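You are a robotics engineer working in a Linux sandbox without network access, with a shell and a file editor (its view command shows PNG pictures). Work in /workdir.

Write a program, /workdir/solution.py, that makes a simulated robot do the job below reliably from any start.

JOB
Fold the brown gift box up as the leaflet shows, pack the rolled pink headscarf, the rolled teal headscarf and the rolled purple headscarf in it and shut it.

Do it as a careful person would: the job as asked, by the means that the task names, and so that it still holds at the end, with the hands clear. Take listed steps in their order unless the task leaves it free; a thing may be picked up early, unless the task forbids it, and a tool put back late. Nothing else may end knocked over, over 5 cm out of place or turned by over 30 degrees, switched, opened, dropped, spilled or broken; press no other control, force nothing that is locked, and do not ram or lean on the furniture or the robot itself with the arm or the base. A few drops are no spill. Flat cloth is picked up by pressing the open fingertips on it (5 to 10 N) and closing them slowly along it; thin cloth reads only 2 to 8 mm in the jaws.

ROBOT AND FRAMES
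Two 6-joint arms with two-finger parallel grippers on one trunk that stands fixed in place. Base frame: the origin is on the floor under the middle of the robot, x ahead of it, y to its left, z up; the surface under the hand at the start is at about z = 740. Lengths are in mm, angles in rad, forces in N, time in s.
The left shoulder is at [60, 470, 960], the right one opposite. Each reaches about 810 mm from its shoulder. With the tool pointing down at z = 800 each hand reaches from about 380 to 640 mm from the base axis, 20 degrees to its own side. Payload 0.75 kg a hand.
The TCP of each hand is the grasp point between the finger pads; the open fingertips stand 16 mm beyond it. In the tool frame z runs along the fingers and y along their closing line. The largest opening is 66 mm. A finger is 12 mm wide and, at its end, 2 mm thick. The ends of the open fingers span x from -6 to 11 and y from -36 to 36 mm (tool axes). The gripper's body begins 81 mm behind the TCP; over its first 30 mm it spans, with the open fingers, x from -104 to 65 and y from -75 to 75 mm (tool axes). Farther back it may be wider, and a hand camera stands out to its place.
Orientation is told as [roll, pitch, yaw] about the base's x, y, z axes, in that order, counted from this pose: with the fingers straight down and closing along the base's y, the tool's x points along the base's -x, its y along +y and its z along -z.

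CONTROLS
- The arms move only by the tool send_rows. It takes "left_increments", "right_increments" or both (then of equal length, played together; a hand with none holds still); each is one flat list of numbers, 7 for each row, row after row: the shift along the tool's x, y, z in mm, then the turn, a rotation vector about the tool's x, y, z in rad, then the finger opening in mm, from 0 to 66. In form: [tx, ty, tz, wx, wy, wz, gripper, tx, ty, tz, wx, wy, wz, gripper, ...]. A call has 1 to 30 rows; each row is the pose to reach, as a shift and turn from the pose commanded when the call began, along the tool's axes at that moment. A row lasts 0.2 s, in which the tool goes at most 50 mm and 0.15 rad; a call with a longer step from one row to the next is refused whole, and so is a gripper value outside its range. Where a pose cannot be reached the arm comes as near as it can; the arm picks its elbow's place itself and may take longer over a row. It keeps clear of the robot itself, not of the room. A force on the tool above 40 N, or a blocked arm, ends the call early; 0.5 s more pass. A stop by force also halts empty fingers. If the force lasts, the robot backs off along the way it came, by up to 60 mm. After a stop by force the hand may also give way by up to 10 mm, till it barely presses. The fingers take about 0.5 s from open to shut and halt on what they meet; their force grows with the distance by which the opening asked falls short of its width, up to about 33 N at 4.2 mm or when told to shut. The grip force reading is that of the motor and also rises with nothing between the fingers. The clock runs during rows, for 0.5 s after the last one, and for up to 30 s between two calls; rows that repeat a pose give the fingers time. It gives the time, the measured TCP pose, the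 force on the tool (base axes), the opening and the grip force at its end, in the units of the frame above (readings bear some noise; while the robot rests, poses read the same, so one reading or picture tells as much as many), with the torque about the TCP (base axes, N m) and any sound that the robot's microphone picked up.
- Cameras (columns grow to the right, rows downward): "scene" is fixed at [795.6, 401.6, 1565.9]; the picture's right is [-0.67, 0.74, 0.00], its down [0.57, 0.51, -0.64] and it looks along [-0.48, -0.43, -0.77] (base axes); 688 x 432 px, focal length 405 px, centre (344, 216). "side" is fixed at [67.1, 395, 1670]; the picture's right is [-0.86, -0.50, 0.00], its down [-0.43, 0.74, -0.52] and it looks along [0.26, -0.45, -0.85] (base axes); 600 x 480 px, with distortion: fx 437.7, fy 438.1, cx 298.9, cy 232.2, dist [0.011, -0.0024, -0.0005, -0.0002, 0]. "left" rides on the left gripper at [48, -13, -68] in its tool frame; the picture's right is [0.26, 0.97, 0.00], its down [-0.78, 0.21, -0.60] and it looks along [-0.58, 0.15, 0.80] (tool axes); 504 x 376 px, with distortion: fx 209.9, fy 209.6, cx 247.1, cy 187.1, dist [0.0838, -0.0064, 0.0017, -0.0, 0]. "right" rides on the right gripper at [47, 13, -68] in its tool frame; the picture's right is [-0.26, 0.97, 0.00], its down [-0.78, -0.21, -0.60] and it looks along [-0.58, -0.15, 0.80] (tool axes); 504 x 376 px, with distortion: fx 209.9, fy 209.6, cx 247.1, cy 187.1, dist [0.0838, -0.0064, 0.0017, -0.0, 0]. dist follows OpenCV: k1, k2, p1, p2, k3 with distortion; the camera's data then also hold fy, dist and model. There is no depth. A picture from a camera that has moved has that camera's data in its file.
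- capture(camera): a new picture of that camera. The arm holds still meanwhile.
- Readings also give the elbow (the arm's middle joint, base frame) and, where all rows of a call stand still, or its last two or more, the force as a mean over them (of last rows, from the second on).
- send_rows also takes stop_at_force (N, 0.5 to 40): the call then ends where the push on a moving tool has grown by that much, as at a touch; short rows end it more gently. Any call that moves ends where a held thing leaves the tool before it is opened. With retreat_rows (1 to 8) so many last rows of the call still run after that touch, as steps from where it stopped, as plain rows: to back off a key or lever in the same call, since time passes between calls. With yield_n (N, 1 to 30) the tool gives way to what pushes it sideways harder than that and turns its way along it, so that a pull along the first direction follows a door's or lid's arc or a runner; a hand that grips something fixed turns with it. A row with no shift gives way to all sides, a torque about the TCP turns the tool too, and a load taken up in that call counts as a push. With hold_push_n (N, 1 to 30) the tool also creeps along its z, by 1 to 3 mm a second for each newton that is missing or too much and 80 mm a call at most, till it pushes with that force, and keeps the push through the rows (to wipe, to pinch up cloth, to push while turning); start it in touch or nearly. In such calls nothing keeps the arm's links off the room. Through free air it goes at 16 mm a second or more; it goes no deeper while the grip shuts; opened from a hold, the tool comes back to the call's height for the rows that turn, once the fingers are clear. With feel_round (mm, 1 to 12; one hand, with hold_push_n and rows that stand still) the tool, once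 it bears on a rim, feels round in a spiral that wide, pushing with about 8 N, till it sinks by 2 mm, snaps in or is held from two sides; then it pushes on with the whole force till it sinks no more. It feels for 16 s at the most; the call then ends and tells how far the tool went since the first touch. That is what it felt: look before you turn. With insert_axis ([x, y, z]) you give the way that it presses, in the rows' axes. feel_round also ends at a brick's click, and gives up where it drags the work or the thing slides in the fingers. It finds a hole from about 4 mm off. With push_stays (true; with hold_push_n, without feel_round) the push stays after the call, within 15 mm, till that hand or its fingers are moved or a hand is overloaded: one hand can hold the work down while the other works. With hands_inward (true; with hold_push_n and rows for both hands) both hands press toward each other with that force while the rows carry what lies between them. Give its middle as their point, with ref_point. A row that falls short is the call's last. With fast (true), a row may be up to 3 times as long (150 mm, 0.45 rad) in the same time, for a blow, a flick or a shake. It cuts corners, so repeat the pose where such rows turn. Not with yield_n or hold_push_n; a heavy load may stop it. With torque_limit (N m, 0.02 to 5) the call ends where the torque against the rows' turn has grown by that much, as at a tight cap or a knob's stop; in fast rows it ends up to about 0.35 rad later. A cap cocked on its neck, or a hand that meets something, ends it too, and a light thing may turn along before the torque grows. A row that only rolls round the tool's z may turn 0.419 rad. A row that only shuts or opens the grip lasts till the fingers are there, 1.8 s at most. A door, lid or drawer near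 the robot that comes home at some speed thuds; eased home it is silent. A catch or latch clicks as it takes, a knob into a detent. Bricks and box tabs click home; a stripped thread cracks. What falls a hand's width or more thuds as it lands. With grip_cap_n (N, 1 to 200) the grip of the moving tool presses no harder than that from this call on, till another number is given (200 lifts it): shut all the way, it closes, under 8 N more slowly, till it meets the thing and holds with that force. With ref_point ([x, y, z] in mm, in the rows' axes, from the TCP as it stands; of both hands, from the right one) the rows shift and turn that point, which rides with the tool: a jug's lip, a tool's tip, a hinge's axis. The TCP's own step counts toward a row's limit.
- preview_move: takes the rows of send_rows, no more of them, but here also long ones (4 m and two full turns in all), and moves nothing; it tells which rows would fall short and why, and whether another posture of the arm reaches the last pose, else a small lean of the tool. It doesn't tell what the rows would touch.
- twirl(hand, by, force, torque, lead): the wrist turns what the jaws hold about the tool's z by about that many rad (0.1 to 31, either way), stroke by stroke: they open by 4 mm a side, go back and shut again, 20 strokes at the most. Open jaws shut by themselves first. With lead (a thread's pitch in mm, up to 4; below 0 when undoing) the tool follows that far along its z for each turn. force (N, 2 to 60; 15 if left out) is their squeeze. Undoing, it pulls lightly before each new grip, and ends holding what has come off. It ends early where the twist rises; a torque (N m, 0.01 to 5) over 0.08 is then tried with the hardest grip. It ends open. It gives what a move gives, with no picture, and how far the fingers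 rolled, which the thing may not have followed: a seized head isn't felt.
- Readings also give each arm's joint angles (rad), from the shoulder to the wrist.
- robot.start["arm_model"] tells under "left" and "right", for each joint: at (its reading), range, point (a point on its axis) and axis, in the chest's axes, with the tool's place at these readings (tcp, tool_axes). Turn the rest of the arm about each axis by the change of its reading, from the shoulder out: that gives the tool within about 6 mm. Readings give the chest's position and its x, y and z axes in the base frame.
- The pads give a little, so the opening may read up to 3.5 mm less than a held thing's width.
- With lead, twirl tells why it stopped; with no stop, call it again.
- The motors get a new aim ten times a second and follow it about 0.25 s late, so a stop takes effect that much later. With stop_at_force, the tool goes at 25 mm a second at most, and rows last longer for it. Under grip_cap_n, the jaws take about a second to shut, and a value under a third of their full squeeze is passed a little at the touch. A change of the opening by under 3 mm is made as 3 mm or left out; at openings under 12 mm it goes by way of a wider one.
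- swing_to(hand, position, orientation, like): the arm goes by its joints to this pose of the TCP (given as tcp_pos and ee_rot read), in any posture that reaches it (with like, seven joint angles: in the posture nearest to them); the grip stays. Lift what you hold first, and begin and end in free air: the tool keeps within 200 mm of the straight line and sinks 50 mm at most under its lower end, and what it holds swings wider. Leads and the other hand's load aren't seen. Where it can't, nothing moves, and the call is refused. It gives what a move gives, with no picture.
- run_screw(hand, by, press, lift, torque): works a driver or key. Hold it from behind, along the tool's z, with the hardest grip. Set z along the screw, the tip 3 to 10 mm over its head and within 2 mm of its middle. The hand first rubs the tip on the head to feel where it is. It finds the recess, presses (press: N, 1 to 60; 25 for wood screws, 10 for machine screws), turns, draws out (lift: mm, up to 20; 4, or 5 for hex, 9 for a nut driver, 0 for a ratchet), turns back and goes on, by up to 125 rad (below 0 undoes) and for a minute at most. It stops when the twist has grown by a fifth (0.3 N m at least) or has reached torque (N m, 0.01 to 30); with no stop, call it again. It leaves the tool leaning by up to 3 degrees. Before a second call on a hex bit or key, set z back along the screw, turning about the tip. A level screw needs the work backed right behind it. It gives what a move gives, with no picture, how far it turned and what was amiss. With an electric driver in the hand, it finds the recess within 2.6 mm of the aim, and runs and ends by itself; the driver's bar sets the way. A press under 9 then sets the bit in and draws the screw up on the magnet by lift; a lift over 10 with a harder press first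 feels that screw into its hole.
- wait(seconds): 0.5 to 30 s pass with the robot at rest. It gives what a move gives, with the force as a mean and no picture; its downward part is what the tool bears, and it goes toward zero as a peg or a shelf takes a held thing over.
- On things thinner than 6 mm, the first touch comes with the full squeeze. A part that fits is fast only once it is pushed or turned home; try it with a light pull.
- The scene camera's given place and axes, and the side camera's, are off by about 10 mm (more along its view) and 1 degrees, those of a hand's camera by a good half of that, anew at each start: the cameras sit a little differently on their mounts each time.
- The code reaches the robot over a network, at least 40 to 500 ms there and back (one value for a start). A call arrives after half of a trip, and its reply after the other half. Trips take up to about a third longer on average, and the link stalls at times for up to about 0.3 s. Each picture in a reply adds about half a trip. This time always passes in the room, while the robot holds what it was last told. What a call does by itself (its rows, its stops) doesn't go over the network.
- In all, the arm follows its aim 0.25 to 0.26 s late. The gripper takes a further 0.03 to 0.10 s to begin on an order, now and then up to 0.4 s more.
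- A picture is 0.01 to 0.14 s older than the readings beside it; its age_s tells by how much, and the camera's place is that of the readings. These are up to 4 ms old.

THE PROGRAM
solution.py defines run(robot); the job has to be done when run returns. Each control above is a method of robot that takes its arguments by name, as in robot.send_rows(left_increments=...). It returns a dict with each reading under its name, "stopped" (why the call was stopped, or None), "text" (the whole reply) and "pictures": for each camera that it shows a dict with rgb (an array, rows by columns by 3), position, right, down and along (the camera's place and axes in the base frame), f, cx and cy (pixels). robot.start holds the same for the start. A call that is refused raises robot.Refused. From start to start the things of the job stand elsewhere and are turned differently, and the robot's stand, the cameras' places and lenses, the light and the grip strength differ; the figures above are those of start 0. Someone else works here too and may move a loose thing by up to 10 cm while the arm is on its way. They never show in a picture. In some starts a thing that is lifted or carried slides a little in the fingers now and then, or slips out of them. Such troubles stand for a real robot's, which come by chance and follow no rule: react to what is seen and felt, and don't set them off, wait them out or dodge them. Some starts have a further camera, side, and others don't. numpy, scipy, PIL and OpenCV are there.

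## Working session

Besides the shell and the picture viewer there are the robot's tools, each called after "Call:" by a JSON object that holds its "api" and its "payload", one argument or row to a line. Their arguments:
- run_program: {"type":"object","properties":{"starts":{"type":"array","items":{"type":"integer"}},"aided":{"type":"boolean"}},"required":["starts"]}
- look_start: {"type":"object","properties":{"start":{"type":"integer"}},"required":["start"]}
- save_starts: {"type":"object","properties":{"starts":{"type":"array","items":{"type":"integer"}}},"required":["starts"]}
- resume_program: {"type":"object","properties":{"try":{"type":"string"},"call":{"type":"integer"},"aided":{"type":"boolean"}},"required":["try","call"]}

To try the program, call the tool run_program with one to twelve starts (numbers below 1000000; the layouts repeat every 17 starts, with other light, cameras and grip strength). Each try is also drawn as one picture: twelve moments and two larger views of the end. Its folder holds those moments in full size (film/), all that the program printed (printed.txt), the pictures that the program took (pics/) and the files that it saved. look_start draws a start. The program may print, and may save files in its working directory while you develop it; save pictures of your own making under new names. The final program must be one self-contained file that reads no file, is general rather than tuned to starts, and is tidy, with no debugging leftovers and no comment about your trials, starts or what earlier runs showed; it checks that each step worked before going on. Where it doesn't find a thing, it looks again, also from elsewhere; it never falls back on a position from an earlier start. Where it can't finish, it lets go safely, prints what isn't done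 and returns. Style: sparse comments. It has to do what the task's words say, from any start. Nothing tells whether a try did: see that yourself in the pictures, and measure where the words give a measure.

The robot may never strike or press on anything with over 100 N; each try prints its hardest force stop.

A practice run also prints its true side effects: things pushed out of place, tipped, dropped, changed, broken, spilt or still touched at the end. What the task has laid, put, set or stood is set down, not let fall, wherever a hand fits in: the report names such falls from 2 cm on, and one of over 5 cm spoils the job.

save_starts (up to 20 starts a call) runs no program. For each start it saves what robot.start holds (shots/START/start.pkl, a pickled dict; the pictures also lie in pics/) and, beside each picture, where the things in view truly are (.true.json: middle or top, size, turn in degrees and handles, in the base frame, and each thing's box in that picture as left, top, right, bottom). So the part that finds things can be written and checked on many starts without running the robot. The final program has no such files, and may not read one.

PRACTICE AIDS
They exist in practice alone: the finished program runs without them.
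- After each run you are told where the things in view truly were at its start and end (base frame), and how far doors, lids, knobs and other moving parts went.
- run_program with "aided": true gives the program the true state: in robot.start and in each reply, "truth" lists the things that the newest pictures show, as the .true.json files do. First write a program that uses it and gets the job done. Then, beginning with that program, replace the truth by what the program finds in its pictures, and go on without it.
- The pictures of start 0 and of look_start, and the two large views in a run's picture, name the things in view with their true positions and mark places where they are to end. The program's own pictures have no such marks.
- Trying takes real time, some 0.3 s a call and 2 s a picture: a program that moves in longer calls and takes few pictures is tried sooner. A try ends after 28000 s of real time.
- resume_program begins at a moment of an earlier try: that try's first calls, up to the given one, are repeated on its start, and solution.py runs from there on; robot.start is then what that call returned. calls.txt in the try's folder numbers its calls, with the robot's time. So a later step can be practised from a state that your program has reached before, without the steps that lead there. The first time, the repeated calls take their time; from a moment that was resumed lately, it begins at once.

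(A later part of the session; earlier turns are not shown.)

```bash
cd /workdir; ls; wc -l src/*.py dev/*.py
```

```text
__pycache__
build.sh
dev
pics
runs
shots
solution.py
src
start0
tab.py
  127 src/10_kin.py
   98 src/20_rig.py
   94 src/30_view.py
  155 src/40_box.py
  120 src/45_room.py
  208 src/50_moves.py
  228 src/60_fold.py
   30 dev/base0.py
   49 dev/base1.py
   67 dev/cam.py
  124 dev/dbg.py
   23 dev/dry.py
   36 dev/errfit.py
   10 dev/exp.py
   69 dev/fing.py
   21 dev/kin.py
  137 dev/lib.py
   12 dev/mont.py
 1608 total
```

```bash
cd /workdir; cat src/10_kin.py src/20_rig.py src/30_view.py
```

```text
"""Folds a mailer box from its flat blank, packs three rolled scarves in it and shuts it."""
from itertools import product

import cv2
import numpy as np
from scipy.ndimage import map_coordinates
from scipy.optimize import least_squares
from scipy.spatial.transform import Rotation

TABLE = 740.0
UP = np.array([0.0, 0.0, 1.0])
rad = np.radians


class Failed(Exception):
    pass


# ---------------------------------------------------------------- geometry

def vec(*v):
    return np.array(v, float)


def unit(v):
    return v / (np.linalg.norm(v, axis=-1, keepdims=True) + 1e-12)


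def turn(v):
    return cv2.Rodrigues(np.asarray(v, float))[0]


def turn_of(R):
    return Rotation.from_matrix(R).as_rotvec()


def rot_y(a):
    c, s = np.cos(a), np.sin(a)
    return np.array([[c, 0, s], [0, 1, 0], [-s, 0, c]])


def rot_z(a):
    c, s = np.cos(a), np.sin(a)
    return np.array([[c, -s, 0], [s, c, 0], [0, 0, 1]])


def aim(z, x):
    """Tool axes with the fingers along z and the camera side towards x."""
    z = unit(vec(*z))
    x = unit(vec(*x) - z * np.dot(x, z))
    return np.stack([x, np.cross(z, x), z], 1)


def wrap(a, period=2 * np.pi):
    return (a + period / 2) % period - period / 2


# ---------------------------------------------------------------- arms

UPPER, FORE, TOOL, CRANK = 305.94, 300.0, 199.7, 0.1974
Q_LOW = vec(-2.9, -1.7, 0.33, -2.9, 0.25, -2.95)
Q_HIGH = vec(2.9, 1.17, 3.0, 2.9, 2.12, 2.95)
STIFF = vec(70, 190, 190, 60, 110, 20)
BAND = vec(7, 12, 7, 4, 4, 7) / 1000
TIP_X, TIP_Z = 2.6, 16.0


class Hand:
    """One arm. Its joints read off by `offset`, and trail their aim by `sag` and friction."""

    def __init__(self, name, reading):
        self.name = name
        self.side = 1 if name == "left" else -1
        self.shoulder = vec(60, 470 * self.side, 960)
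        self.offset, self.shift, self.lean = np.zeros(6), np.zeros(3), np.eye(3)
        self.eye = vec(47.65, -12.75 * self.side, -68.4)
        self.eye_axes = np.array([[0.2558 * self.side, 0.9667, 0], [-0.7757, 0.2053 * self.side, -0.5967],
                                  [-0.5769, 0.1526 * self.side, 0.8024]]).T
        self.sag, self.band, self.way, self.load = np.zeros(6), BAND.copy(), np.zeros(6), np.zeros(6)
        self.read(reading)
        self.aimed = self.q.copy()
        self.goal = self.q.copy()
        self.grip, self.holding = float(np.clip(self.width, 0, 66)), None

    def read(self, r):
        mirror = vec(-1, 1, 1, -1, 1, -1) if self.side > 0 else 1
        self.q = np.array(r[self.name + "_joint angles"])[[0, 1, 3, 4, 5, 6]] * mirror
        self.width = r[self.name + "_width"]
        self.force = np.array(r[self.name + "_force"], float)

    def chain(self, q):
        base = rot_z(q[0])
        fore = base @ rot_y(q[1] + q[2])
        R = fore @ rot_z(q[3]) @ rot_y(q[4]) @ rot_z(q[5])
        elbow = UPPER * (base @ rot_y(q[1] + CRANK))[:, 2]
        return elbow, elbow + FORE * fore[:, 2], R

    def nominal(self, q):
        _, wrist, R = self.chain(q)
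        return self.shoulder + wrist + TOOL * R[:, 2], R

    def pose(self, q=None):
        _, wrist, R = self.chain((self.q if q is None else q) + self.offset)
        return self.shoulder + self.shift + self.lean @ (wrist + TOOL * R[:, 2]), self.lean @ R

    def solve(self, p, R):
        """The joint readings for a true pose, or None if it is out of reach."""
        w = self.lean.T @ (p - TOOL * R[:, 2] - self.shoulder - self.shift)
        d = np.linalg.norm(w)
        if not 100 < d < UPPER + FORE - 0.1:
            return None
        swing, dip = np.arctan2(w[1], w[0]), np.arctan2(np.hypot(w[0], w[1]), w[2])
        upper = dip - np.arccos((UPPER ** 2 + d * d - FORE ** 2) / (2 * UPPER * d))
        fore = dip + np.arccos((FORE ** 2 + d * d - UPPER ** 2) / (2 * FORE * d))
        M = (self.lean @ rot_z(swing) @ rot_y(fore)).T @ R
        q = vec(swing, upper - CRANK, fore - upper + CRANK, np.arctan2(M[1, 2], M[0, 2]),
                np.arccos(np.clip(M[2, 2], -1, 1)), np.arctan2(M[2, 1], -M[2, 0])) - self.offset
        return q if np.all((q > Q_LOW) & (q < Q_HIGH)) else None

    def jacobian(self, q, point=(TIP_X, 0, TIP_Z)):
        at = lambda p, R: p + R @ point
        here = at(*self.nominal(q))
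        return np.stack([(at(*self.nominal(q + e)) - here) * 1e4 for e in np.eye(6) * 1e-4], 1)

    def eye_pose(self, q=None):
        p, R = self.pose(q)
        return p + R @ self.eye, R @ self.eye_axes


class Rig:
    """Plays joint paths on the robot, leading each joint by its friction."""

    def __init__(self, robot):
        self.robot = robot
        self.left, self.right = self.hands = [Hand(n, robot.start) for n in ("left", "right")]
        self.heard = ""

    def other(self, hand):
        return self.right if hand is self.left else self.left

    def note(self, reply):
        for hand in self.hands:
            hand.read(reply)
        self.heard += " ".join(line for line in reply["text"].split("\n") if "click" in line)
        return reply

    @staticmethod
    def lead(hand, path, push):
        aims, here, way = [], hand.q, hand.way
        forces = np.broadcast_to(0 if push is None else push, (len(path), 3))
        for i, (q, _) in enumerate(path):
            step = q - here
            moving = (np.abs(step) > 0.0015) & (hand.holding is None)
            way = np.where(moving, np.sign(step), way if i or hand.holding is not None else 0)
            here = np.where(moving, q, here)
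            a = q - hand.sag + hand.band * way + hand.load
            if push is not None:
                a = a + hand.jacobian(q).T @ forces[i] / 1000 / STIFF
            aims.append(a)
        hand.way = way
        return aims

    def play(self, paths, push=None, **options):
        """paths: {hand: [(joints, opening), ...]}; push: {hand: force that its tips put on the world}."""
        push = push or {}
        count = max(map(len, paths.values()))
        paths = {h: list(p) + [p[-1]] * (count - len(p)) for h, p in paths.items()}
        before = {h: h.q.copy() for h in paths}
        aims = {h: [h.aimed] + self.lead(h, p, push.get(h)) for h, p in paths.items()}
        rows = {h: [] for h in paths}
        for i in range(count):
            parts = 1
            for h in paths:
                (p0, R0), (p1, R1) = h.nominal(aims[h][i]), h.nominal(aims[h][i + 1])
                size = max(np.linalg.norm(p1 - p0) / 44, np.linalg.norm(turn_of(R0.T @ R1)) / 0.135)
                parts = max(parts, int(np.ceil(size)))
            for h in paths:
                a, b = aims[h][i], aims[h][i + 1]
                rows[h] += [(a + (b - a) * (k + 1) / parts, paths[h][i][1]) for k in range(parts)]
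        total = len(next(iter(rows.values())))
        for i in range(0, total, 30):
            args = {}
            for h in paths:
                p0, R0 = h.nominal(h.aimed)
                flat = []
                for a, grip in rows[h][i:i + 30]:
                    p, R = h.nominal(a)
                    flat += [*(R0.T @ (p - p0)), *turn_of(R0.T @ R), np.clip(grip, 0, 66)]
                args[h.name + "_increments"] = [float(x) for x in flat]
                h.aimed, h.grip = a, grip
            reply = self.note(self.robot.send_rows(**args, **options))
            short = [h for h in paths if reply["stopped"] or h.name + " hand out of reach" in reply["text"]]
            if short:
                self.trouble(reply)
                for h in short:
                    h.aimed, h.goal, h.load = h.q - h.sag, h.q.copy(), np.zeros(6)
                return False
        for h, path in paths.items():
            h.goal = path[-1][0]
            if h not in push and not h.load.any():
                moved = (np.abs(h.q - before[h]) > 0.004) & (h.way != 0)
                h.sag += np.where(moved, 0.4, 0) * np.clip(h.q - h.goal, -0.015, 0.015)
        return True

    def trouble(self, reply):
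        pass

    def settle(self, *hands, within=1.2, tries=4):
        for _ in range(tries):
            off = [h for h in hands if self.miss(h) > within]
            if not off:
                return
            for h in off:
                stuck = np.abs(h.q - h.goal) > 0.002
                h.sag += np.where(stuck, 0.5, 0) * np.clip(h.q - h.goal, -0.01, 0.01)
            self.play({h: [(h.goal, h.grip)] for h in off})

    @staticmethod
    def miss(hand):
        (p, R), (g, G) = hand.pose(), hand.pose(hand.goal)
        return max(np.linalg.norm(p + R @ (0, y, TIP_Z) - g - G @ (0, y, TIP_Z)) for y in (-30, 30))

    def picture(self, hand):
        data = self.robot.capture(camera=hand.name)["pictures"][hand.name]
        return View(data, hand)


# ---------------------------------------------------------------- pictures

def sample(image, uv, order=1):
    return map_coordinates(image, [uv[..., 1], uv[..., 0]], order=order, mode="nearest")


def peak(score, steps):
    """Place and height of the best score along each row, to a fraction of a step."""
    k = score.argmax(1).clip(1, len(steps) - 2)
    a, b, c = (score[np.arange(len(k)), k + d] for d in (-1, 0, 1))
    return steps[k] + (steps[1] - steps[0]) * np.clip(0.5 * (a - c) / np.minimum(a - 2 * b + c, -1e-6), -1, 1), b


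class View:
    def __init__(self, data, hand=None):
        self.rgb = np.asarray(data["rgb"])
        self.focal = vec(data["f"], data.get("fy", data["f"]))
        self.centre = vec(data["cx"], data["cy"])
        self.dist = np.array(data.get("dist", np.zeros(5)), float)
        self.hand = hand
        if hand:
            self.q, self.width = hand.q.copy(), hand.width
            self.p, self.R = hand.eye_pose()
        else:
            self.p = np.array(data["position"], float)
            self.R = np.stack([data[k] for k in ("right", "down", "along")], 1).astype(float)
        f = cv2.GaussianBlur(self.rgb.astype(np.float32), (0, 0), 0.8)
        self.smooth = f
        self.warm, self.light = f[..., 0] - f[..., 2], f.mean(2)
        dark = (f.max(2) < 0.42 * np.percentile(f.max(2), 75)).astype(np.uint8)
        dark = cv2.morphologyEx(dark, cv2.MORPH_OPEN, np.ones((7, 7), np.uint8))
        self.hidden = cv2.dilate(dark, np.ones((9, 9), np.uint8))

    def project(self, points, p=None, R=None):
        c = (points - (self.p if p is None else p)) @ (self.R if R is None else R)
        xy = c[..., :2] / np.maximum(c[..., 2:], 1e-3)
        x, y = xy[..., 0], xy[..., 1]
        k1, k2, p1, p2, k3 = self.dist
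        r = np.minimum(x * x + y * y, 4)
        s = 1 + r * (k1 + r * (k2 + r * k3))
        bent = np.stack([x * s + 2 * p1 * x * y + p2 * (r + 2 * x * x), y * s + p1 * (r + 2 * y * y) + 2 * p2 * x * y], -1)
        return self.centre + self.focal * bent

    def inside(self, uv, margin=4):
        h, w = self.light.shape
        return (uv[..., 0] > margin) & (uv[..., 0] < w - 1 - margin) & (uv[..., 1] > margin) & (uv[..., 1] < h - 1 - margin)

    def clear(self, uv):
        return self.inside(uv) & (sample(self.hidden, uv, 0) == 0)


def finger_corners(width, sign, length=32):
    return np.array([(x, sign * (width / 2 + 0.22 + 0.082 * d + t), TIP_Z - d) for d in (0, length)
                     for x in (-2.3 - 0.32 * d, 7.6 + 0.237 * d) for t in (0, 2.1 + 0.266 * d)])


def finger_edges(view, eye, axes, reach):
    """Points on the fingers' outline (tool frame), where each is seen, and the edge's normal there."""
    points, ahead, middles = [], [], []
    for sign in (-1, 1):
        corners = finger_corners(view.width, sign)
        uv = view.project(corners, eye, axes)
        hull = cv2.convexHull(uv.astype(np.float32), returnPoints=False).ravel()
        for a, b in zip(hull, np.roll(hull, -1)):
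            length = np.linalg.norm(uv[a] - uv[b])
            if min(a, b) < 4 and length > 8:
                for t in np.arange(3, length - 2.9, 2 if length < 30 else 4) / length:
                    points.append(corners[a] + (corners[b] - corners[a]) * t)
                    ahead.append(points[-1] + (corners[b] - corners[a]) * 0.01)
                    middles.append(uv.mean(0))
    points = np.array(points)
    uv = view.project(points, eye, axes)
    n = unit(view.project(np.array(ahead), eye, axes) - uv)[:, ::-1] * (1, -1)
    n *= np.sign(((uv - middles) * n).sum(1))[:, None]
    steps = np.arange(-reach, reach + 0.1, 0.5)
    line = uv[:, None] + steps[:, None] * n[:, None]
    level = np.log(view.light + 15)
    off, rise = peak(sample(level, line + n[:, None]) - sample(level, line - n[:, None]), steps)
    ok = rise > 0.15
    return points[ok], (uv + off[:, None] * n)[ok], n[ok]


def fit_eye(hand, views):
    """Finds the hand camera's true place on the gripper from the fingers' outline."""
    x = np.zeros(6)
    place = lambda x: (hand.eye + x[:3], turn(x[3:]) @ hand.eye_axes)
    for reach in (26, 16, 8, 4, 3):
        seen = [finger_edges(v, *place(x), reach) for v in views]
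        error = lambda x: np.concatenate([((v.project(P, *place(x)) - uv) * n).sum(1) / np.sqrt(len(views))
                                          for v, (P, uv, n) in zip(views, seen)] + [x[:3] / 6, x[3:] / 0.012])
        x = least_squares(error, x, loss="cauchy", f_scale=max(reach / 8, 0.5), x_scale="jac").x
    hand.eye, hand.eye_axes = place(x)
```

```bash
cd /workdir; cat src/40_box.py src/45_room.py
```

```text
# ---------------------------------------------------------------- the box

CARD = 3.0


def mirrored(half):
    return half + [(-x, y) for x, y in half[::-1]]


def box_panels():
    """name: (parent, a point on its crease, its way out from the crease, outline), all in the flat blank."""
    panels = {
        "base": (None, (0, 0), (0, 0), mirrored([(96.5, -71.5), (96.5, 71.5)])),
        "front": ("base", (0, -71.5), (0, -1), mirrored([(98, -119.5), (98, -71.5)])),
        "top": ("front", (0, -119.5), (0, -1), mirrored([(93.7, -126.3), (94, -119.5)])),
        "inner": ("top", (0, -126.3), (0, -1), mirrored([(91, -172), (93.7, -126.3)])),
        "back": ("base", (0, 71.5), (0, 1), mirrored([(96.7, 71.5), (96.7, 119.5)])),
        "lid": ("back", (0, 119.5), (0, 1), mirrored([(93, 119.5), (93, 252.7)])),
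        "flap": ("lid", (0, 252.7), (0, 1), mirrored([(87, 252.7), (76, 292.5)])),
    }
    for s, tag in ((1, "+"), (-1, "-")):
        shape = lambda *corners: [(s * x, y) for x, y in corners][::s]
        panels["side" + tag] = ("base", (s * 96.5, 0), (s, 0), shape((96.5, -68), (144.5, -68), (144.5, 68), (96.5, 68)))
        panels["front ear" + tag] = ("side" + tag, (0, -68), (0, -1),
                                     shape((100, -68), (100, -127.2), (133.3, -127.2), (142.8, -108), (142.8, -68)))
        panels["back ear" + tag] = ("side" + tag, (0, 68), (0, 1),
                                    shape((100, 68), (142.8, 68), (142.8, 104.5), (133, 124), (100, 124)))
        panels["wing" + tag] = ("lid", (s * 92, 0), (s, 0), shape((93, 126.3), (101, 128), (110, 134.3), (120, 147),
                                                                  (132, 169.5), (132, 231), (93, 245.8)))
    return panels


PANELS = box_panels()
RIM = [(0, -172), (35, -172), (37, -175), (69, -175), (71, -172), (91, -172), (94, -119.5), (98, -119.5), None,
       (100, -127.2), (133.3, -127.2), (142.8, -108), (142.8, -68), (144.5, -68), (144.5, 68), (142.8, 68),
       (142.8, 104.5), (133, 124), (100, 124), None, (93, 126.3), (101, 128), (110, 134.3), (120, 147), (132, 169.5),
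       (132, 231), (93, 245.8), (93, 252.7), (87, 252.7), (76, 292.5), (0, 292.5), None,
       (35, -67), (35, -62.3), (71, -62.3), (71, -67), (35, -67)]


def rim_points(step=4):
    """Points on the flat blank's upper rim and the way out of the card at each."""
    points, outs = [], []
    for a, b in zip(RIM, RIM[1:]):
        if a and b and (length := np.hypot(b[0] - a[0], b[1] - a[1])) > 12:
            t = (vec(*b) - a) / length
            for s in np.arange(3, length - 2.9, step):
                for side in (1, -1):
                    points.append((*((a + t * s) * (side, 1)), CARD))
                    outs.append((side * t[1], -t[0], 0))
    return np.array(points), np.array(outs)


RIM_POINTS, RIM_OUTS = rim_points()


class Box:
    def __init__(self, x, y, yaw, angles=None):
        self.x, self.y, self.yaw = x, y, yaw
        self.angles = dict.fromkeys(PANELS, 0.0) | (angles or {})

    def copy(self, **angles):
        return Box(self.x, self.y, self.yaw, self.angles | angles)

    @property
    def R(self):
        return rot_z(self.yaw)

    def at(self, *p):
        return vec(self.x, self.y, TABLE) + np.asarray(p[0] if len(p) == 1 else p, float) @ self.R.T

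    def way(self, *d):
        return self.R @ vec(*d)

    def frames(self):
        """For each panel the turn and shift that take it from the flat blank into the room."""
        frames = {"base": (self.R, self.at(0, 0, 0))}
        for name, (parent, crease, out, _) in PANELS.items():
            if parent:
                R, t = frames[parent]
                fold = turn(vec(out[1], -out[0], 0) * rad(self.angles[name]))
                pivot = vec(*crease, CARD / 2)
                frames[name] = R @ fold, t + R @ (pivot - fold @ pivot)
        return frames

    def points(self, names=PANELS):
        frames = self.frames()
        return np.vstack([PANEL_POINTS[n] @ frames[n][0].T + frames[n][1] for n in names])


def panel_points(outline, step=10):
    corners = np.array(outline, np.float32)
    axes = [np.linspace(a, b, int((b - a) / step) + 2) for a, b in zip(corners.min(0), corners.max(0))]
    grid = [(x, y) for x in axes[0] for y in axes[1] if cv2.pointPolygonTest(corners, (x, y), True) > -0.1]
    return np.array([(x, y, CARD / 2) for x, y in grid + outline])


PANEL_POINTS = {name: panel_points(panel[3]) for name, panel in PANELS.items()}


def fit_flat(view, box, reaches=(24, 16, 10, 6, 4, 3, 3)):
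    """The camera's true pose, fitted to the flat blank's rim: place, axes, information and points used."""
    P, out = box.at(RIM_POINTS), RIM_OUTS @ box.R.T
    along = np.cross(out, UP)
    p, R = view.p, view.R
    for reach in reaches:
        uv = view.project(P, p, R)
        n = unit(view.project(P + along / 2, p, R) - uv)[:, ::-1] * (1, -1)
        n *= np.sign(((view.project(P + out / 2, p, R) - uv) * n).sum(1))[:, None]
        steps = np.arange(-reach, reach + 0.1, 0.5)
        line = uv[:, None] + steps[:, None] * n[:, None]
        drop = sample(view.warm, line - 1.5 * n[:, None]) - sample(view.warm, line + 1.5 * n[:, None])
        off, height = peak(drop * view.clear(line), steps)
        ok = (height > 12) & view.clear(uv) & ((P - p) @ R[:, 2] > 20)
        J = np.stack([((view.project(P, p + e[:3], turn(e[3:]) @ R) - uv) * n).sum(1) / e.sum()
                      for e in np.diag([0.1] * 3 + [1e-4] * 3)], 1)
        weight = ok * 1.0
        for _ in range(8):
            info = (J.T * weight) @ J
            x = np.linalg.solve(info + np.diag([1e-3] * 3 + [100] * 3) * reach, (J.T * weight) @ off)
            weight = ok / (1 + ((off - J @ x) / max(reach / 8, 0.5)) ** 2)
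        p, R = p + x[:3], turn(x[3:]) @ R
    return p, R, info, int((weight > 0.5).sum())


def calibrate(hands, views, box):
    """Finds both arms' reading errors and the blank's place from hand pictures of the flat blank."""
    fits = []
    for view in views:
        view.p, view.R = view.hand.eye_pose(view.q)
        p, R, info, count = fit_flat(view, box)
        if count > 50:
            spread = np.linalg.inv(info + np.diag([1e-4] * 3 + [1] * 3)) * 0.3 + np.diag([0.6 ** 2] * 3 + [0.0015 ** 2] * 3)
            fits.append((view, p, R, np.linalg.cholesky(np.linalg.inv(spread)).T))
    prior = vec(*[.012, .008, .008, .05, .035, .03, 9, 9, 1.5, .003, .003, .008, .008, .008] * 2, 50, 50, .3)
    eyes = [(h.eye, h.eye_axes) for h in hands]
    tip, middle = vec(TIP_X, 0, TIP_Z), box.at(0, 0, 0)

    def errors(x):
        for h, (eye, axes), v in zip(hands, eyes, (x[:14], x[14:28])):
            h.offset, h.shift, h.lean = v[:6].copy(), v[6:9].copy(), turn([v[9], v[10], 0])
            h.eye, h.eye_axes = tip + turn(v[11:]) @ (eye - tip), turn(v[11:]) @ axes
        B = rot_z(x[30])
        out = []
        for view, p, R, weight in fits:
            q, Q = view.hand.eye_pose(view.q)
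            out.append(weight @ np.r_[B.T @ (q - middle - (x[28], x[29], 0)) + middle - p, turn_of(B.T @ Q @ R.T)])
        return np.concatenate(out + [x / prior])

    x = least_squares(errors, np.zeros(31), loss="soft_l1", f_scale=1.5, x_scale=prior).x
    misfit = np.sqrt((errors(x)[:-31].reshape(-1, 6) ** 2).mean(1))
    good = [f[0] for f, m in zip(fits, misfit) if m < 2.5]
    return Box(box.x + x[28], box.y + x[29], box.yaw + x[30]), good, misfit


# ---------------------------------------------------------------- clearance

def solid_gap(points, low, high):
    """Signed distance from each point to the nearest of some upright blocks."""
    d = np.maximum(low - points[:, None], points[:, None] - high)
    return (np.linalg.norm(np.maximum(d, 0), axis=2) + np.minimum(d.max(2), 0)).min(1)


def skin(low, high, step=22):
    """Points on a block's edges."""
    axes = [np.linspace(a, b, int((b - a) / step) + 2) for a, b in zip(low, high)]
    grid = np.stack(np.meshgrid(*axes), -1).reshape(-1, 3)
    return grid[((grid == low) | (grid == high)).sum(1) >= 2]


BODY = np.array([[(-104, -75, -135), (65, 75, -81)], [(25, -35, -90), (68, 35, -58)], [(-45, -45, -240), (45, 45, -135)]], float)
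BODY_SKIN = np.vstack([skin(*block) for block in BODY])
PLATE = np.array([[(-300, -600, 780), (170, 600, 840)], [(-20, 390, 840), (140, 550, 1000)],
                  [(-20, -550, 840), (140, -390, 1000)]], float)


def finger_gap(points, width):
    """Signed distance from points in the tool frame to the tapering fingers."""
    x, y, d = points[:, 0], np.abs(points[:, 1]) - width / 2, TIP_Z - points[:, 2]
    along = np.clip(d, 0, 97)
    wide = np.minimum(along, 70)
    out = np.stack([0.95 * np.maximum(-2.3 - 0.32 * wide - x, x - 7.6 - 0.237 * wide), np.maximum(-d, d - 97),
                    np.maximum(0.22 + 0.082 * along - y, 0.95 * (y - np.minimum(2.3 + 0.348 * along, 75 - width / 2)))], 1)
    return np.linalg.norm(np.maximum(out, 0), axis=1) + np.minimum(out.max(1), 0)


class Shape:
    """One arm in one posture."""

    def __init__(self, hand, q, width):
        self.p, self.R = hand.pose(q)
        self.width = width
        elbow, wrist, _ = hand.chain(q)
        self.forearm = hand.shoulder + wrist + np.linspace(0, 1, 7)[:, None] * (elbow - wrist)
        self.body = self.p + BODY_SKIN @ self.R.T
        self.fingers = self.p + np.vstack([finger_corners(width, s, d) for s in (-1, 1) for d in (30, 65)]) @ self.R.T

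    def gap(self, points):
        points = points[np.linalg.norm(points - self.p + 80 * self.R[:, 2], axis=1) < 230]
        if not len(points):
            return 99.0
        points = (points - self.p) @ self.R
        return min(solid_gap(points, BODY[:, 0], BODY[:, 1]).min(), finger_gap(points, self.width).min())

    def gap_to_arm(self, other):
        between = np.linalg.norm(self.forearm[:, None] - other.forearm, axis=2).min() - 90
        return min(self.gap(np.vstack([other.body, other.fingers])), other.gap(np.vstack([self.body, self.fingers])),
                   self.gap(other.forearm) - 45, other.gap(self.forearm) - 45, between)


class Leaflet:
    """The leaning card on its stand: the middle of its foot, and the way it leans back."""
    WIDTH, DEPTH, HEIGHT, LEAN = 420.0, 193.0, 265.0, rad(35)

    def __init__(self, x, y, yaw):
        self.foot, self.R = vec(x, y, TABLE), rot_z(yaw)

    def gap(self, points):
        x, y, z = ((points - self.foot) @ self.R).T
        d = np.stack([np.maximum(z * np.sin(self.LEAN) - x * np.cos(self.LEAN), x - self.DEPTH - 20),
                      np.abs(y) - self.WIDTH / 2, z - self.HEIGHT], 1)
        return np.linalg.norm(np.maximum(d, 0), axis=1) + np.minimum(d.max(1), 0)


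def room_gap(shape, leaflet):
    """How far an arm is from the table, the robot's own stand and the leaflet."""
    points = np.vstack([shape.body, shape.fingers])
    gaps = [shape.body[:, 2].min() - TABLE, solid_gap(points, PLATE[:, 0], PLATE[:, 1]).min(),
            solid_gap(shape.forearm[:4], PLATE[:, 0], PLATE[:, 1]).min() - 40]
    if leaflet:
        gaps += [leaflet.gap(points).min(), leaflet.gap(shape.forearm).min() - 45]
    return min(gaps)


def ease(hand, q):
    """How far a posture is from the ends of the arm's range, about in millimetres."""
    return min(100 * (q - Q_LOW).min(), 100 * (Q_HIGH - q).min())


def touch_pose(point, R, finger=0, width=0.0):
    """The tool pose that puts a fingertip's lowest corner (finger 0: the point between both) on a point."""
    x = TIP_X - 4.95 * np.clip(R[2, 0] * 10, -1, 1)
    return point - R @ vec(x, finger * (width / 2 + 0.22), TIP_Z), R


def between(a, b, step):
    """Poses from a to b on the straight line, without a."""
    (p0, R0), (p1, R1) = a, b
    r = turn_of(R0.T @ R1)
    n = int(np.ceil(max(np.linalg.norm(p1 - p0) / step, np.linalg.norm(r) * 300 / step, 1)))
    return [(p0 + (p1 - p0) * t, R0 @ turn(r * t)) for t in np.arange(1, n + 1) / n]


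def joint_line(a, b, step=0.09):
    n = int(np.ceil(max(np.abs((b - a) * (1.3, 1.3, 1.3, 0.8, 0.8, 0.7)).max() / step, 1)))
    return [a + (b - a) * t for t in np.arange(1, n + 1) / n]


def raised(pose, by):
    return pose[0] + by * UP, pose[1]


SHUT_EDGES = np.vstack([finger_corners(0, s, d)[4:] for s in (-1, 1) for d in range(0, 70, 2)])


def backed(pose, box, name):
    """Backs shut fingers off a panel's outer face until they just touch it; also tells how far."""
    (p, R), (F, t) = pose, box.frames()[name]
    points = (p + SHUT_EDGES @ R.T - t) @ F
    corners = np.array(PANELS[name][3])
    over = np.all((points[:, :2] > corners.min(0)) & (points[:, :2] < corners.max(0)), axis=1)
    depth = points[over, 2].max(initial=0)
    return (p - depth * F[:, 2], R), depth
```

```bash
cd /workdir; cat src/50_moves.py
```

```text
# ---------------------------------------------------------------- moving about

def worth(room):
    return min(room, 9 + 0.25 * room)


class Move:
    def __init__(self, hand, poses, width, cost, how=None):
        self.hand, self.poses, self.width, self.cost, self.how = hand, poses, width, cost, how
        self.shapes, self.room = [], 0.0


class Mover(Rig):
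    """Moves the hands round what is on the table."""

    def __init__(self, robot):
        super().__init__(robot)
        self.box, self.leaflet, self.scarves = None, None, {}

    def things(self):
        clouds = [s.points() for s in self.scarves.values() if s] + ([self.box.points()] if self.box else [])
        return np.vstack(clouds + [np.zeros((1, 3))])

    def shape(self, hand):
        return Shape(hand, hand.goal, hand.grip)

    def joints(self, hand, poses):
        path = [hand.solve(*pose) for pose in poses]
        if any(q is None for q in path) or any(np.abs(a - b).max() > 1.2 for a, b in zip(path, path[1:])):
            return None
        return path

    def follow(self, hand, poses, grip=None, push=None, **options):
        """While this hand pushes, a hand that holds the box down leans the other way."""
        path, other = self.joints(hand, poses), self.other(hand)
        if path is None:
            raise Failed(f"the {hand.name} hand can't reach")
        paths = {hand: list(zip(path, np.broadcast_to(hand.grip if grip is None else grip, len(path))))}
        pushes = {} if push is None else {hand: np.array(push)}
        if pushes and other.holding is not None:
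            paths[other], pushes[other] = [(other.goal, other.grip)], other.holding - pushes[hand] * (0.7, 0.7, 0)
        return self.play(paths, pushes, **options)

    def slide(self, hand, pose, grip=None, step=25, **options):
        return self.follow(hand, between(hand.pose(hand.goal), pose, step), grip, **options)

    def route(self, hand, q, width, carried=None):
        """The clearest of some ways to a posture: straight there, or up, across and down."""
        things, other = self.things(), self.shape(self.other(hand))
        ends = hand.pose(hand.goal), hand.pose(q)

        def gap(q):
            s = Shape(hand, q, width)
            return min(room_gap(s, self.leaflet), s.gap(things), s.gap_to_arm(other), s.fingers[:, 2].min() - TABLE)

        def way_up(pose, q, height, back):
            top = pose[0] - back * pose[1][:, 2] * (1, 1, 0) + UP * max(height - pose[0][2], 0), pose[1]
            path = [q]
            for step in between(pose, top, 25):
                if (nxt := hand.solve(*step)) is None or np.abs(nxt - path[-1]).max() > 0.5:
                    break
                path.append(nxt)
            return path

        best = None
        first, last = gap(hand.goal), gap(q)
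        for height, back, home in [(0, 0, False)] + [(TABLE + h, b, home) for home in (False, True)
                                                     for h in (70, 120, 190, 270) for b in (0, h)]:
            up, down = way_up(ends[0], hand.goal, height, back), way_up(ends[1], q, height, back)
            stops = [up[-1]] + [self.home(hand)] * home + [down[-1]]
            path = up[1:] + [x for a, b in zip(stops, stops[1:]) for x in joint_line(a, b)] + down[-2::-1]
            places = np.array([hand.pose(x)[0] for x in path])
            need = np.minimum(20, np.minimum(first + 0.1 * np.linalg.norm(places - ends[0][0], axis=1),
                                             last + 0.1 * np.linalg.norm(places - ends[1][0], axis=1)) - 2)
            spare = min(gap(x) - n for x, n in zip(path, need))
            if best is None or spare > best[0]:
                best = spare, path
            if spare >= 0:
                break
        return best

    def go(self, hand, q, grip=None):
        grip = hand.grip if grip is None else grip
        spare, path = self.route(hand, q, max(grip, hand.grip))
        other = self.other(hand)
        if spare < 0 and other.holding is None and np.abs(other.goal - self.home(other)).max() > 0.1:
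            self.play({other: [(x, other.grip) for x in self.route(other, self.home(other), other.grip)[1]]})
            spare, path = self.route(hand, q, max(grip, hand.grip))
        if spare < -15:
            raise Failed(f"no free way for the {hand.name} hand")
        return self.play({hand: [(x, grip) for x in path]})

    def home(self, hand):
        return hand.solve(vec(290, 370 * hand.side, 990), aim(-UP, (-1, 0, 0)))

    def park(self, *hands):
        for hand in hands:
            self.go(hand, self.home(hand))

    def rate(self, options, avoid):
        """The moves that the arms can make, best first; each gets its room and its cost."""
        rated = []
        for move in options:
            path = self.joints(move.hand, move.poses)
            if path is not None:
                move.shapes = [Shape(move.hand, q, w) for q, w in zip(path, np.broadcast_to(move.width, len(path)))]
                move.room = min([min(room_gap(s, self.leaflet), s.gap(avoid) + 12) for s in move.shapes]
                                + [ease(move.hand, q) + 8 for q in path] + [22])
                if move.room > -3:
                    rated.append(move)
        return sorted(rated, key=lambda m: m.cost - worth(m.room))

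    @staticmethod
    def pair(works, holds):
        """The best move of one hand together with a hold by the other."""
        best = -99, None, None
        hope = lambda pair: worth(min(m.room for m in pair)) - sum(m.cost for m in pair)
        pairs = sorted((p for p in product(works, holds) if p[0].hand is not p[1].hand), key=hope, reverse=True)
        for work, hold in pairs[:6000]:
            room, cost = min(work.room, hold.room), work.cost + hold.cost
            if worth(room) - cost <= best[0]:
                break
            for shape in work.shapes[::-1]:
                if room > -3 and worth(room) - cost > best[0]:
                    room = min(room, shape.gap_to_arm(hold.shapes[-1]) - 3)
            if room > -3 and worth(room) - cost > best[0]:
                best = worth(room) - cost, work, hold
        if not best[1]:
            raise Failed("no room for both hands")
        return best

    def holds(self, spots, avoid, hands=None, later=()):
        """Ways to press both tips on flat card, now and as the box lies later."""
        options, box = [], self.box
        for hand, (cost, spot), lean, way, flip in product(hands or self.hands, spots, (20, 35, 48), (-60, -30, 0, 30), (1, -1)):
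            back = rot_z(hand.side * rad(90 - way))[:, 0]
            R = aim(-UP * np.cos(rad(lean)) - back * np.sin(rad(lean)), back * flip)
            poses = [touch_pose(b.at(*spot, CARD), rot_z(b.yaw - box.yaw) @ R) for b in (box, *later)]
            options.append(Move(hand, [raised(poses[0], 25)] + poses, 36, cost + lean / 12 + abs(way) / 40, (spot, R)))
        return self.rate(options, avoid)

    def hold(self, move, force):
        hand = move.hand
        self.go(hand, hand.solve(*move.poses[0]), move.width)
        self.slide(hand, raised(move.poses[1], 1), step=8)
        hand.holding = self.press(hand, -UP * force)
        return hand.holding

    def drag(self, target, avoid):
        """Slides the box over the table under both hands."""
        box = self.box
        shift, swing = vec(target.x - box.x, target.y - box.y), target.yaw - box.yaw
        along = lambda t: Box(box.x + shift[0] * t, box.y + shift[1] * t, box.yaw + swing * t, box.angles)
        later = along(0.5), target
        right = self.holds([(abs(x) / 20, (x, y)) for x in (-35, 0, 35) for y in (-25, 10)], avoid, [self.right], later)
        left = self.holds([(abs(x) / 20, (x, y)) for x in (-35, 0, 35) for y in (160, 195)], avoid, [self.left], later)
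        _, *moves = self.pair(right, left)
        push = {m.hand: self.hold(m, 9) for m in moves}
        steps = [along(t) for t in np.linspace(0, 1, int(max(np.linalg.norm(shift), 250 * abs(swing)) / 7) + 3)]
        paths = {}
        for m in moves:
            spot, R = m.how
            poses = [touch_pose(b.at(*spot, CARD), rot_z(b.yaw - box.yaw) @ R) for b in steps]
            paths[m.hand] = [(q, m.width) for q in self.joints(m.hand, poses)]
        for i in range(0, len(steps) + 12, 6):
            self.play({h: path[i:i + 6] or path[-1:] for h, path in paths.items()}, push)
            for h in paths:
                lag = h.pose(h.goal)[0] - h.pose()[0]
                push[h] = push[h] + vec(*np.clip(0.25 * lag[:2], -2, 2), 0.5 * (h.force[2] - 9))
        for m in moves:
            self.unload(m.hand)
        for m in moves:
            self.lift(m.hand)
        self.box = target

    def drive(self, hand, poses, grip=None, chunk=3, limit=22, last=6):
        """Follows poses against a spring: what the arm trails by is added to its aim as it goes."""
        grips = np.broadcast_to(hand.grip if grip is None else grip, len(poses))
        parts = [slice(i, i + chunk) for i in range(0, len(poses), chunk)] + [slice(-1, None)] * last
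        for part in parts:
            if not self.follow(hand, poses[part], grips[part]) or np.linalg.norm(hand.force) > limit:
                return False
            if part.stop is None and self.miss(hand) < 2:
                break
            lag = hand.goal - hand.q
            hand.load = hand.load + 0.6 * np.sign(lag) * np.clip(np.abs(lag) - 0.002, 0, 0.03)
        return True

    def unload(self, hand):
        hand.goal, hand.load, hand.holding = hand.q.copy(), np.zeros(6), None

    def press(self, hand, force):
        """Leans the tips on what they touch; returns the push that the joints are told."""
        push = force * 0.8
        for _ in range(3):
            self.play({hand: [(hand.goal, hand.grip)] * 2}, {hand: push})
            lack = force + hand.force
            if np.linalg.norm(lack) < 0.2 * np.linalg.norm(force) + 1:
                break
            push = push + 0.7 * lack
        return push

    def lift(self, hand, by=25, grip=None):
        self.unload(hand)
        self.play({hand: [(hand.goal, hand.grip)]}, {hand: np.zeros(3)})
        self.slide(hand, raised(hand.pose(), by), grip, step=10)
```

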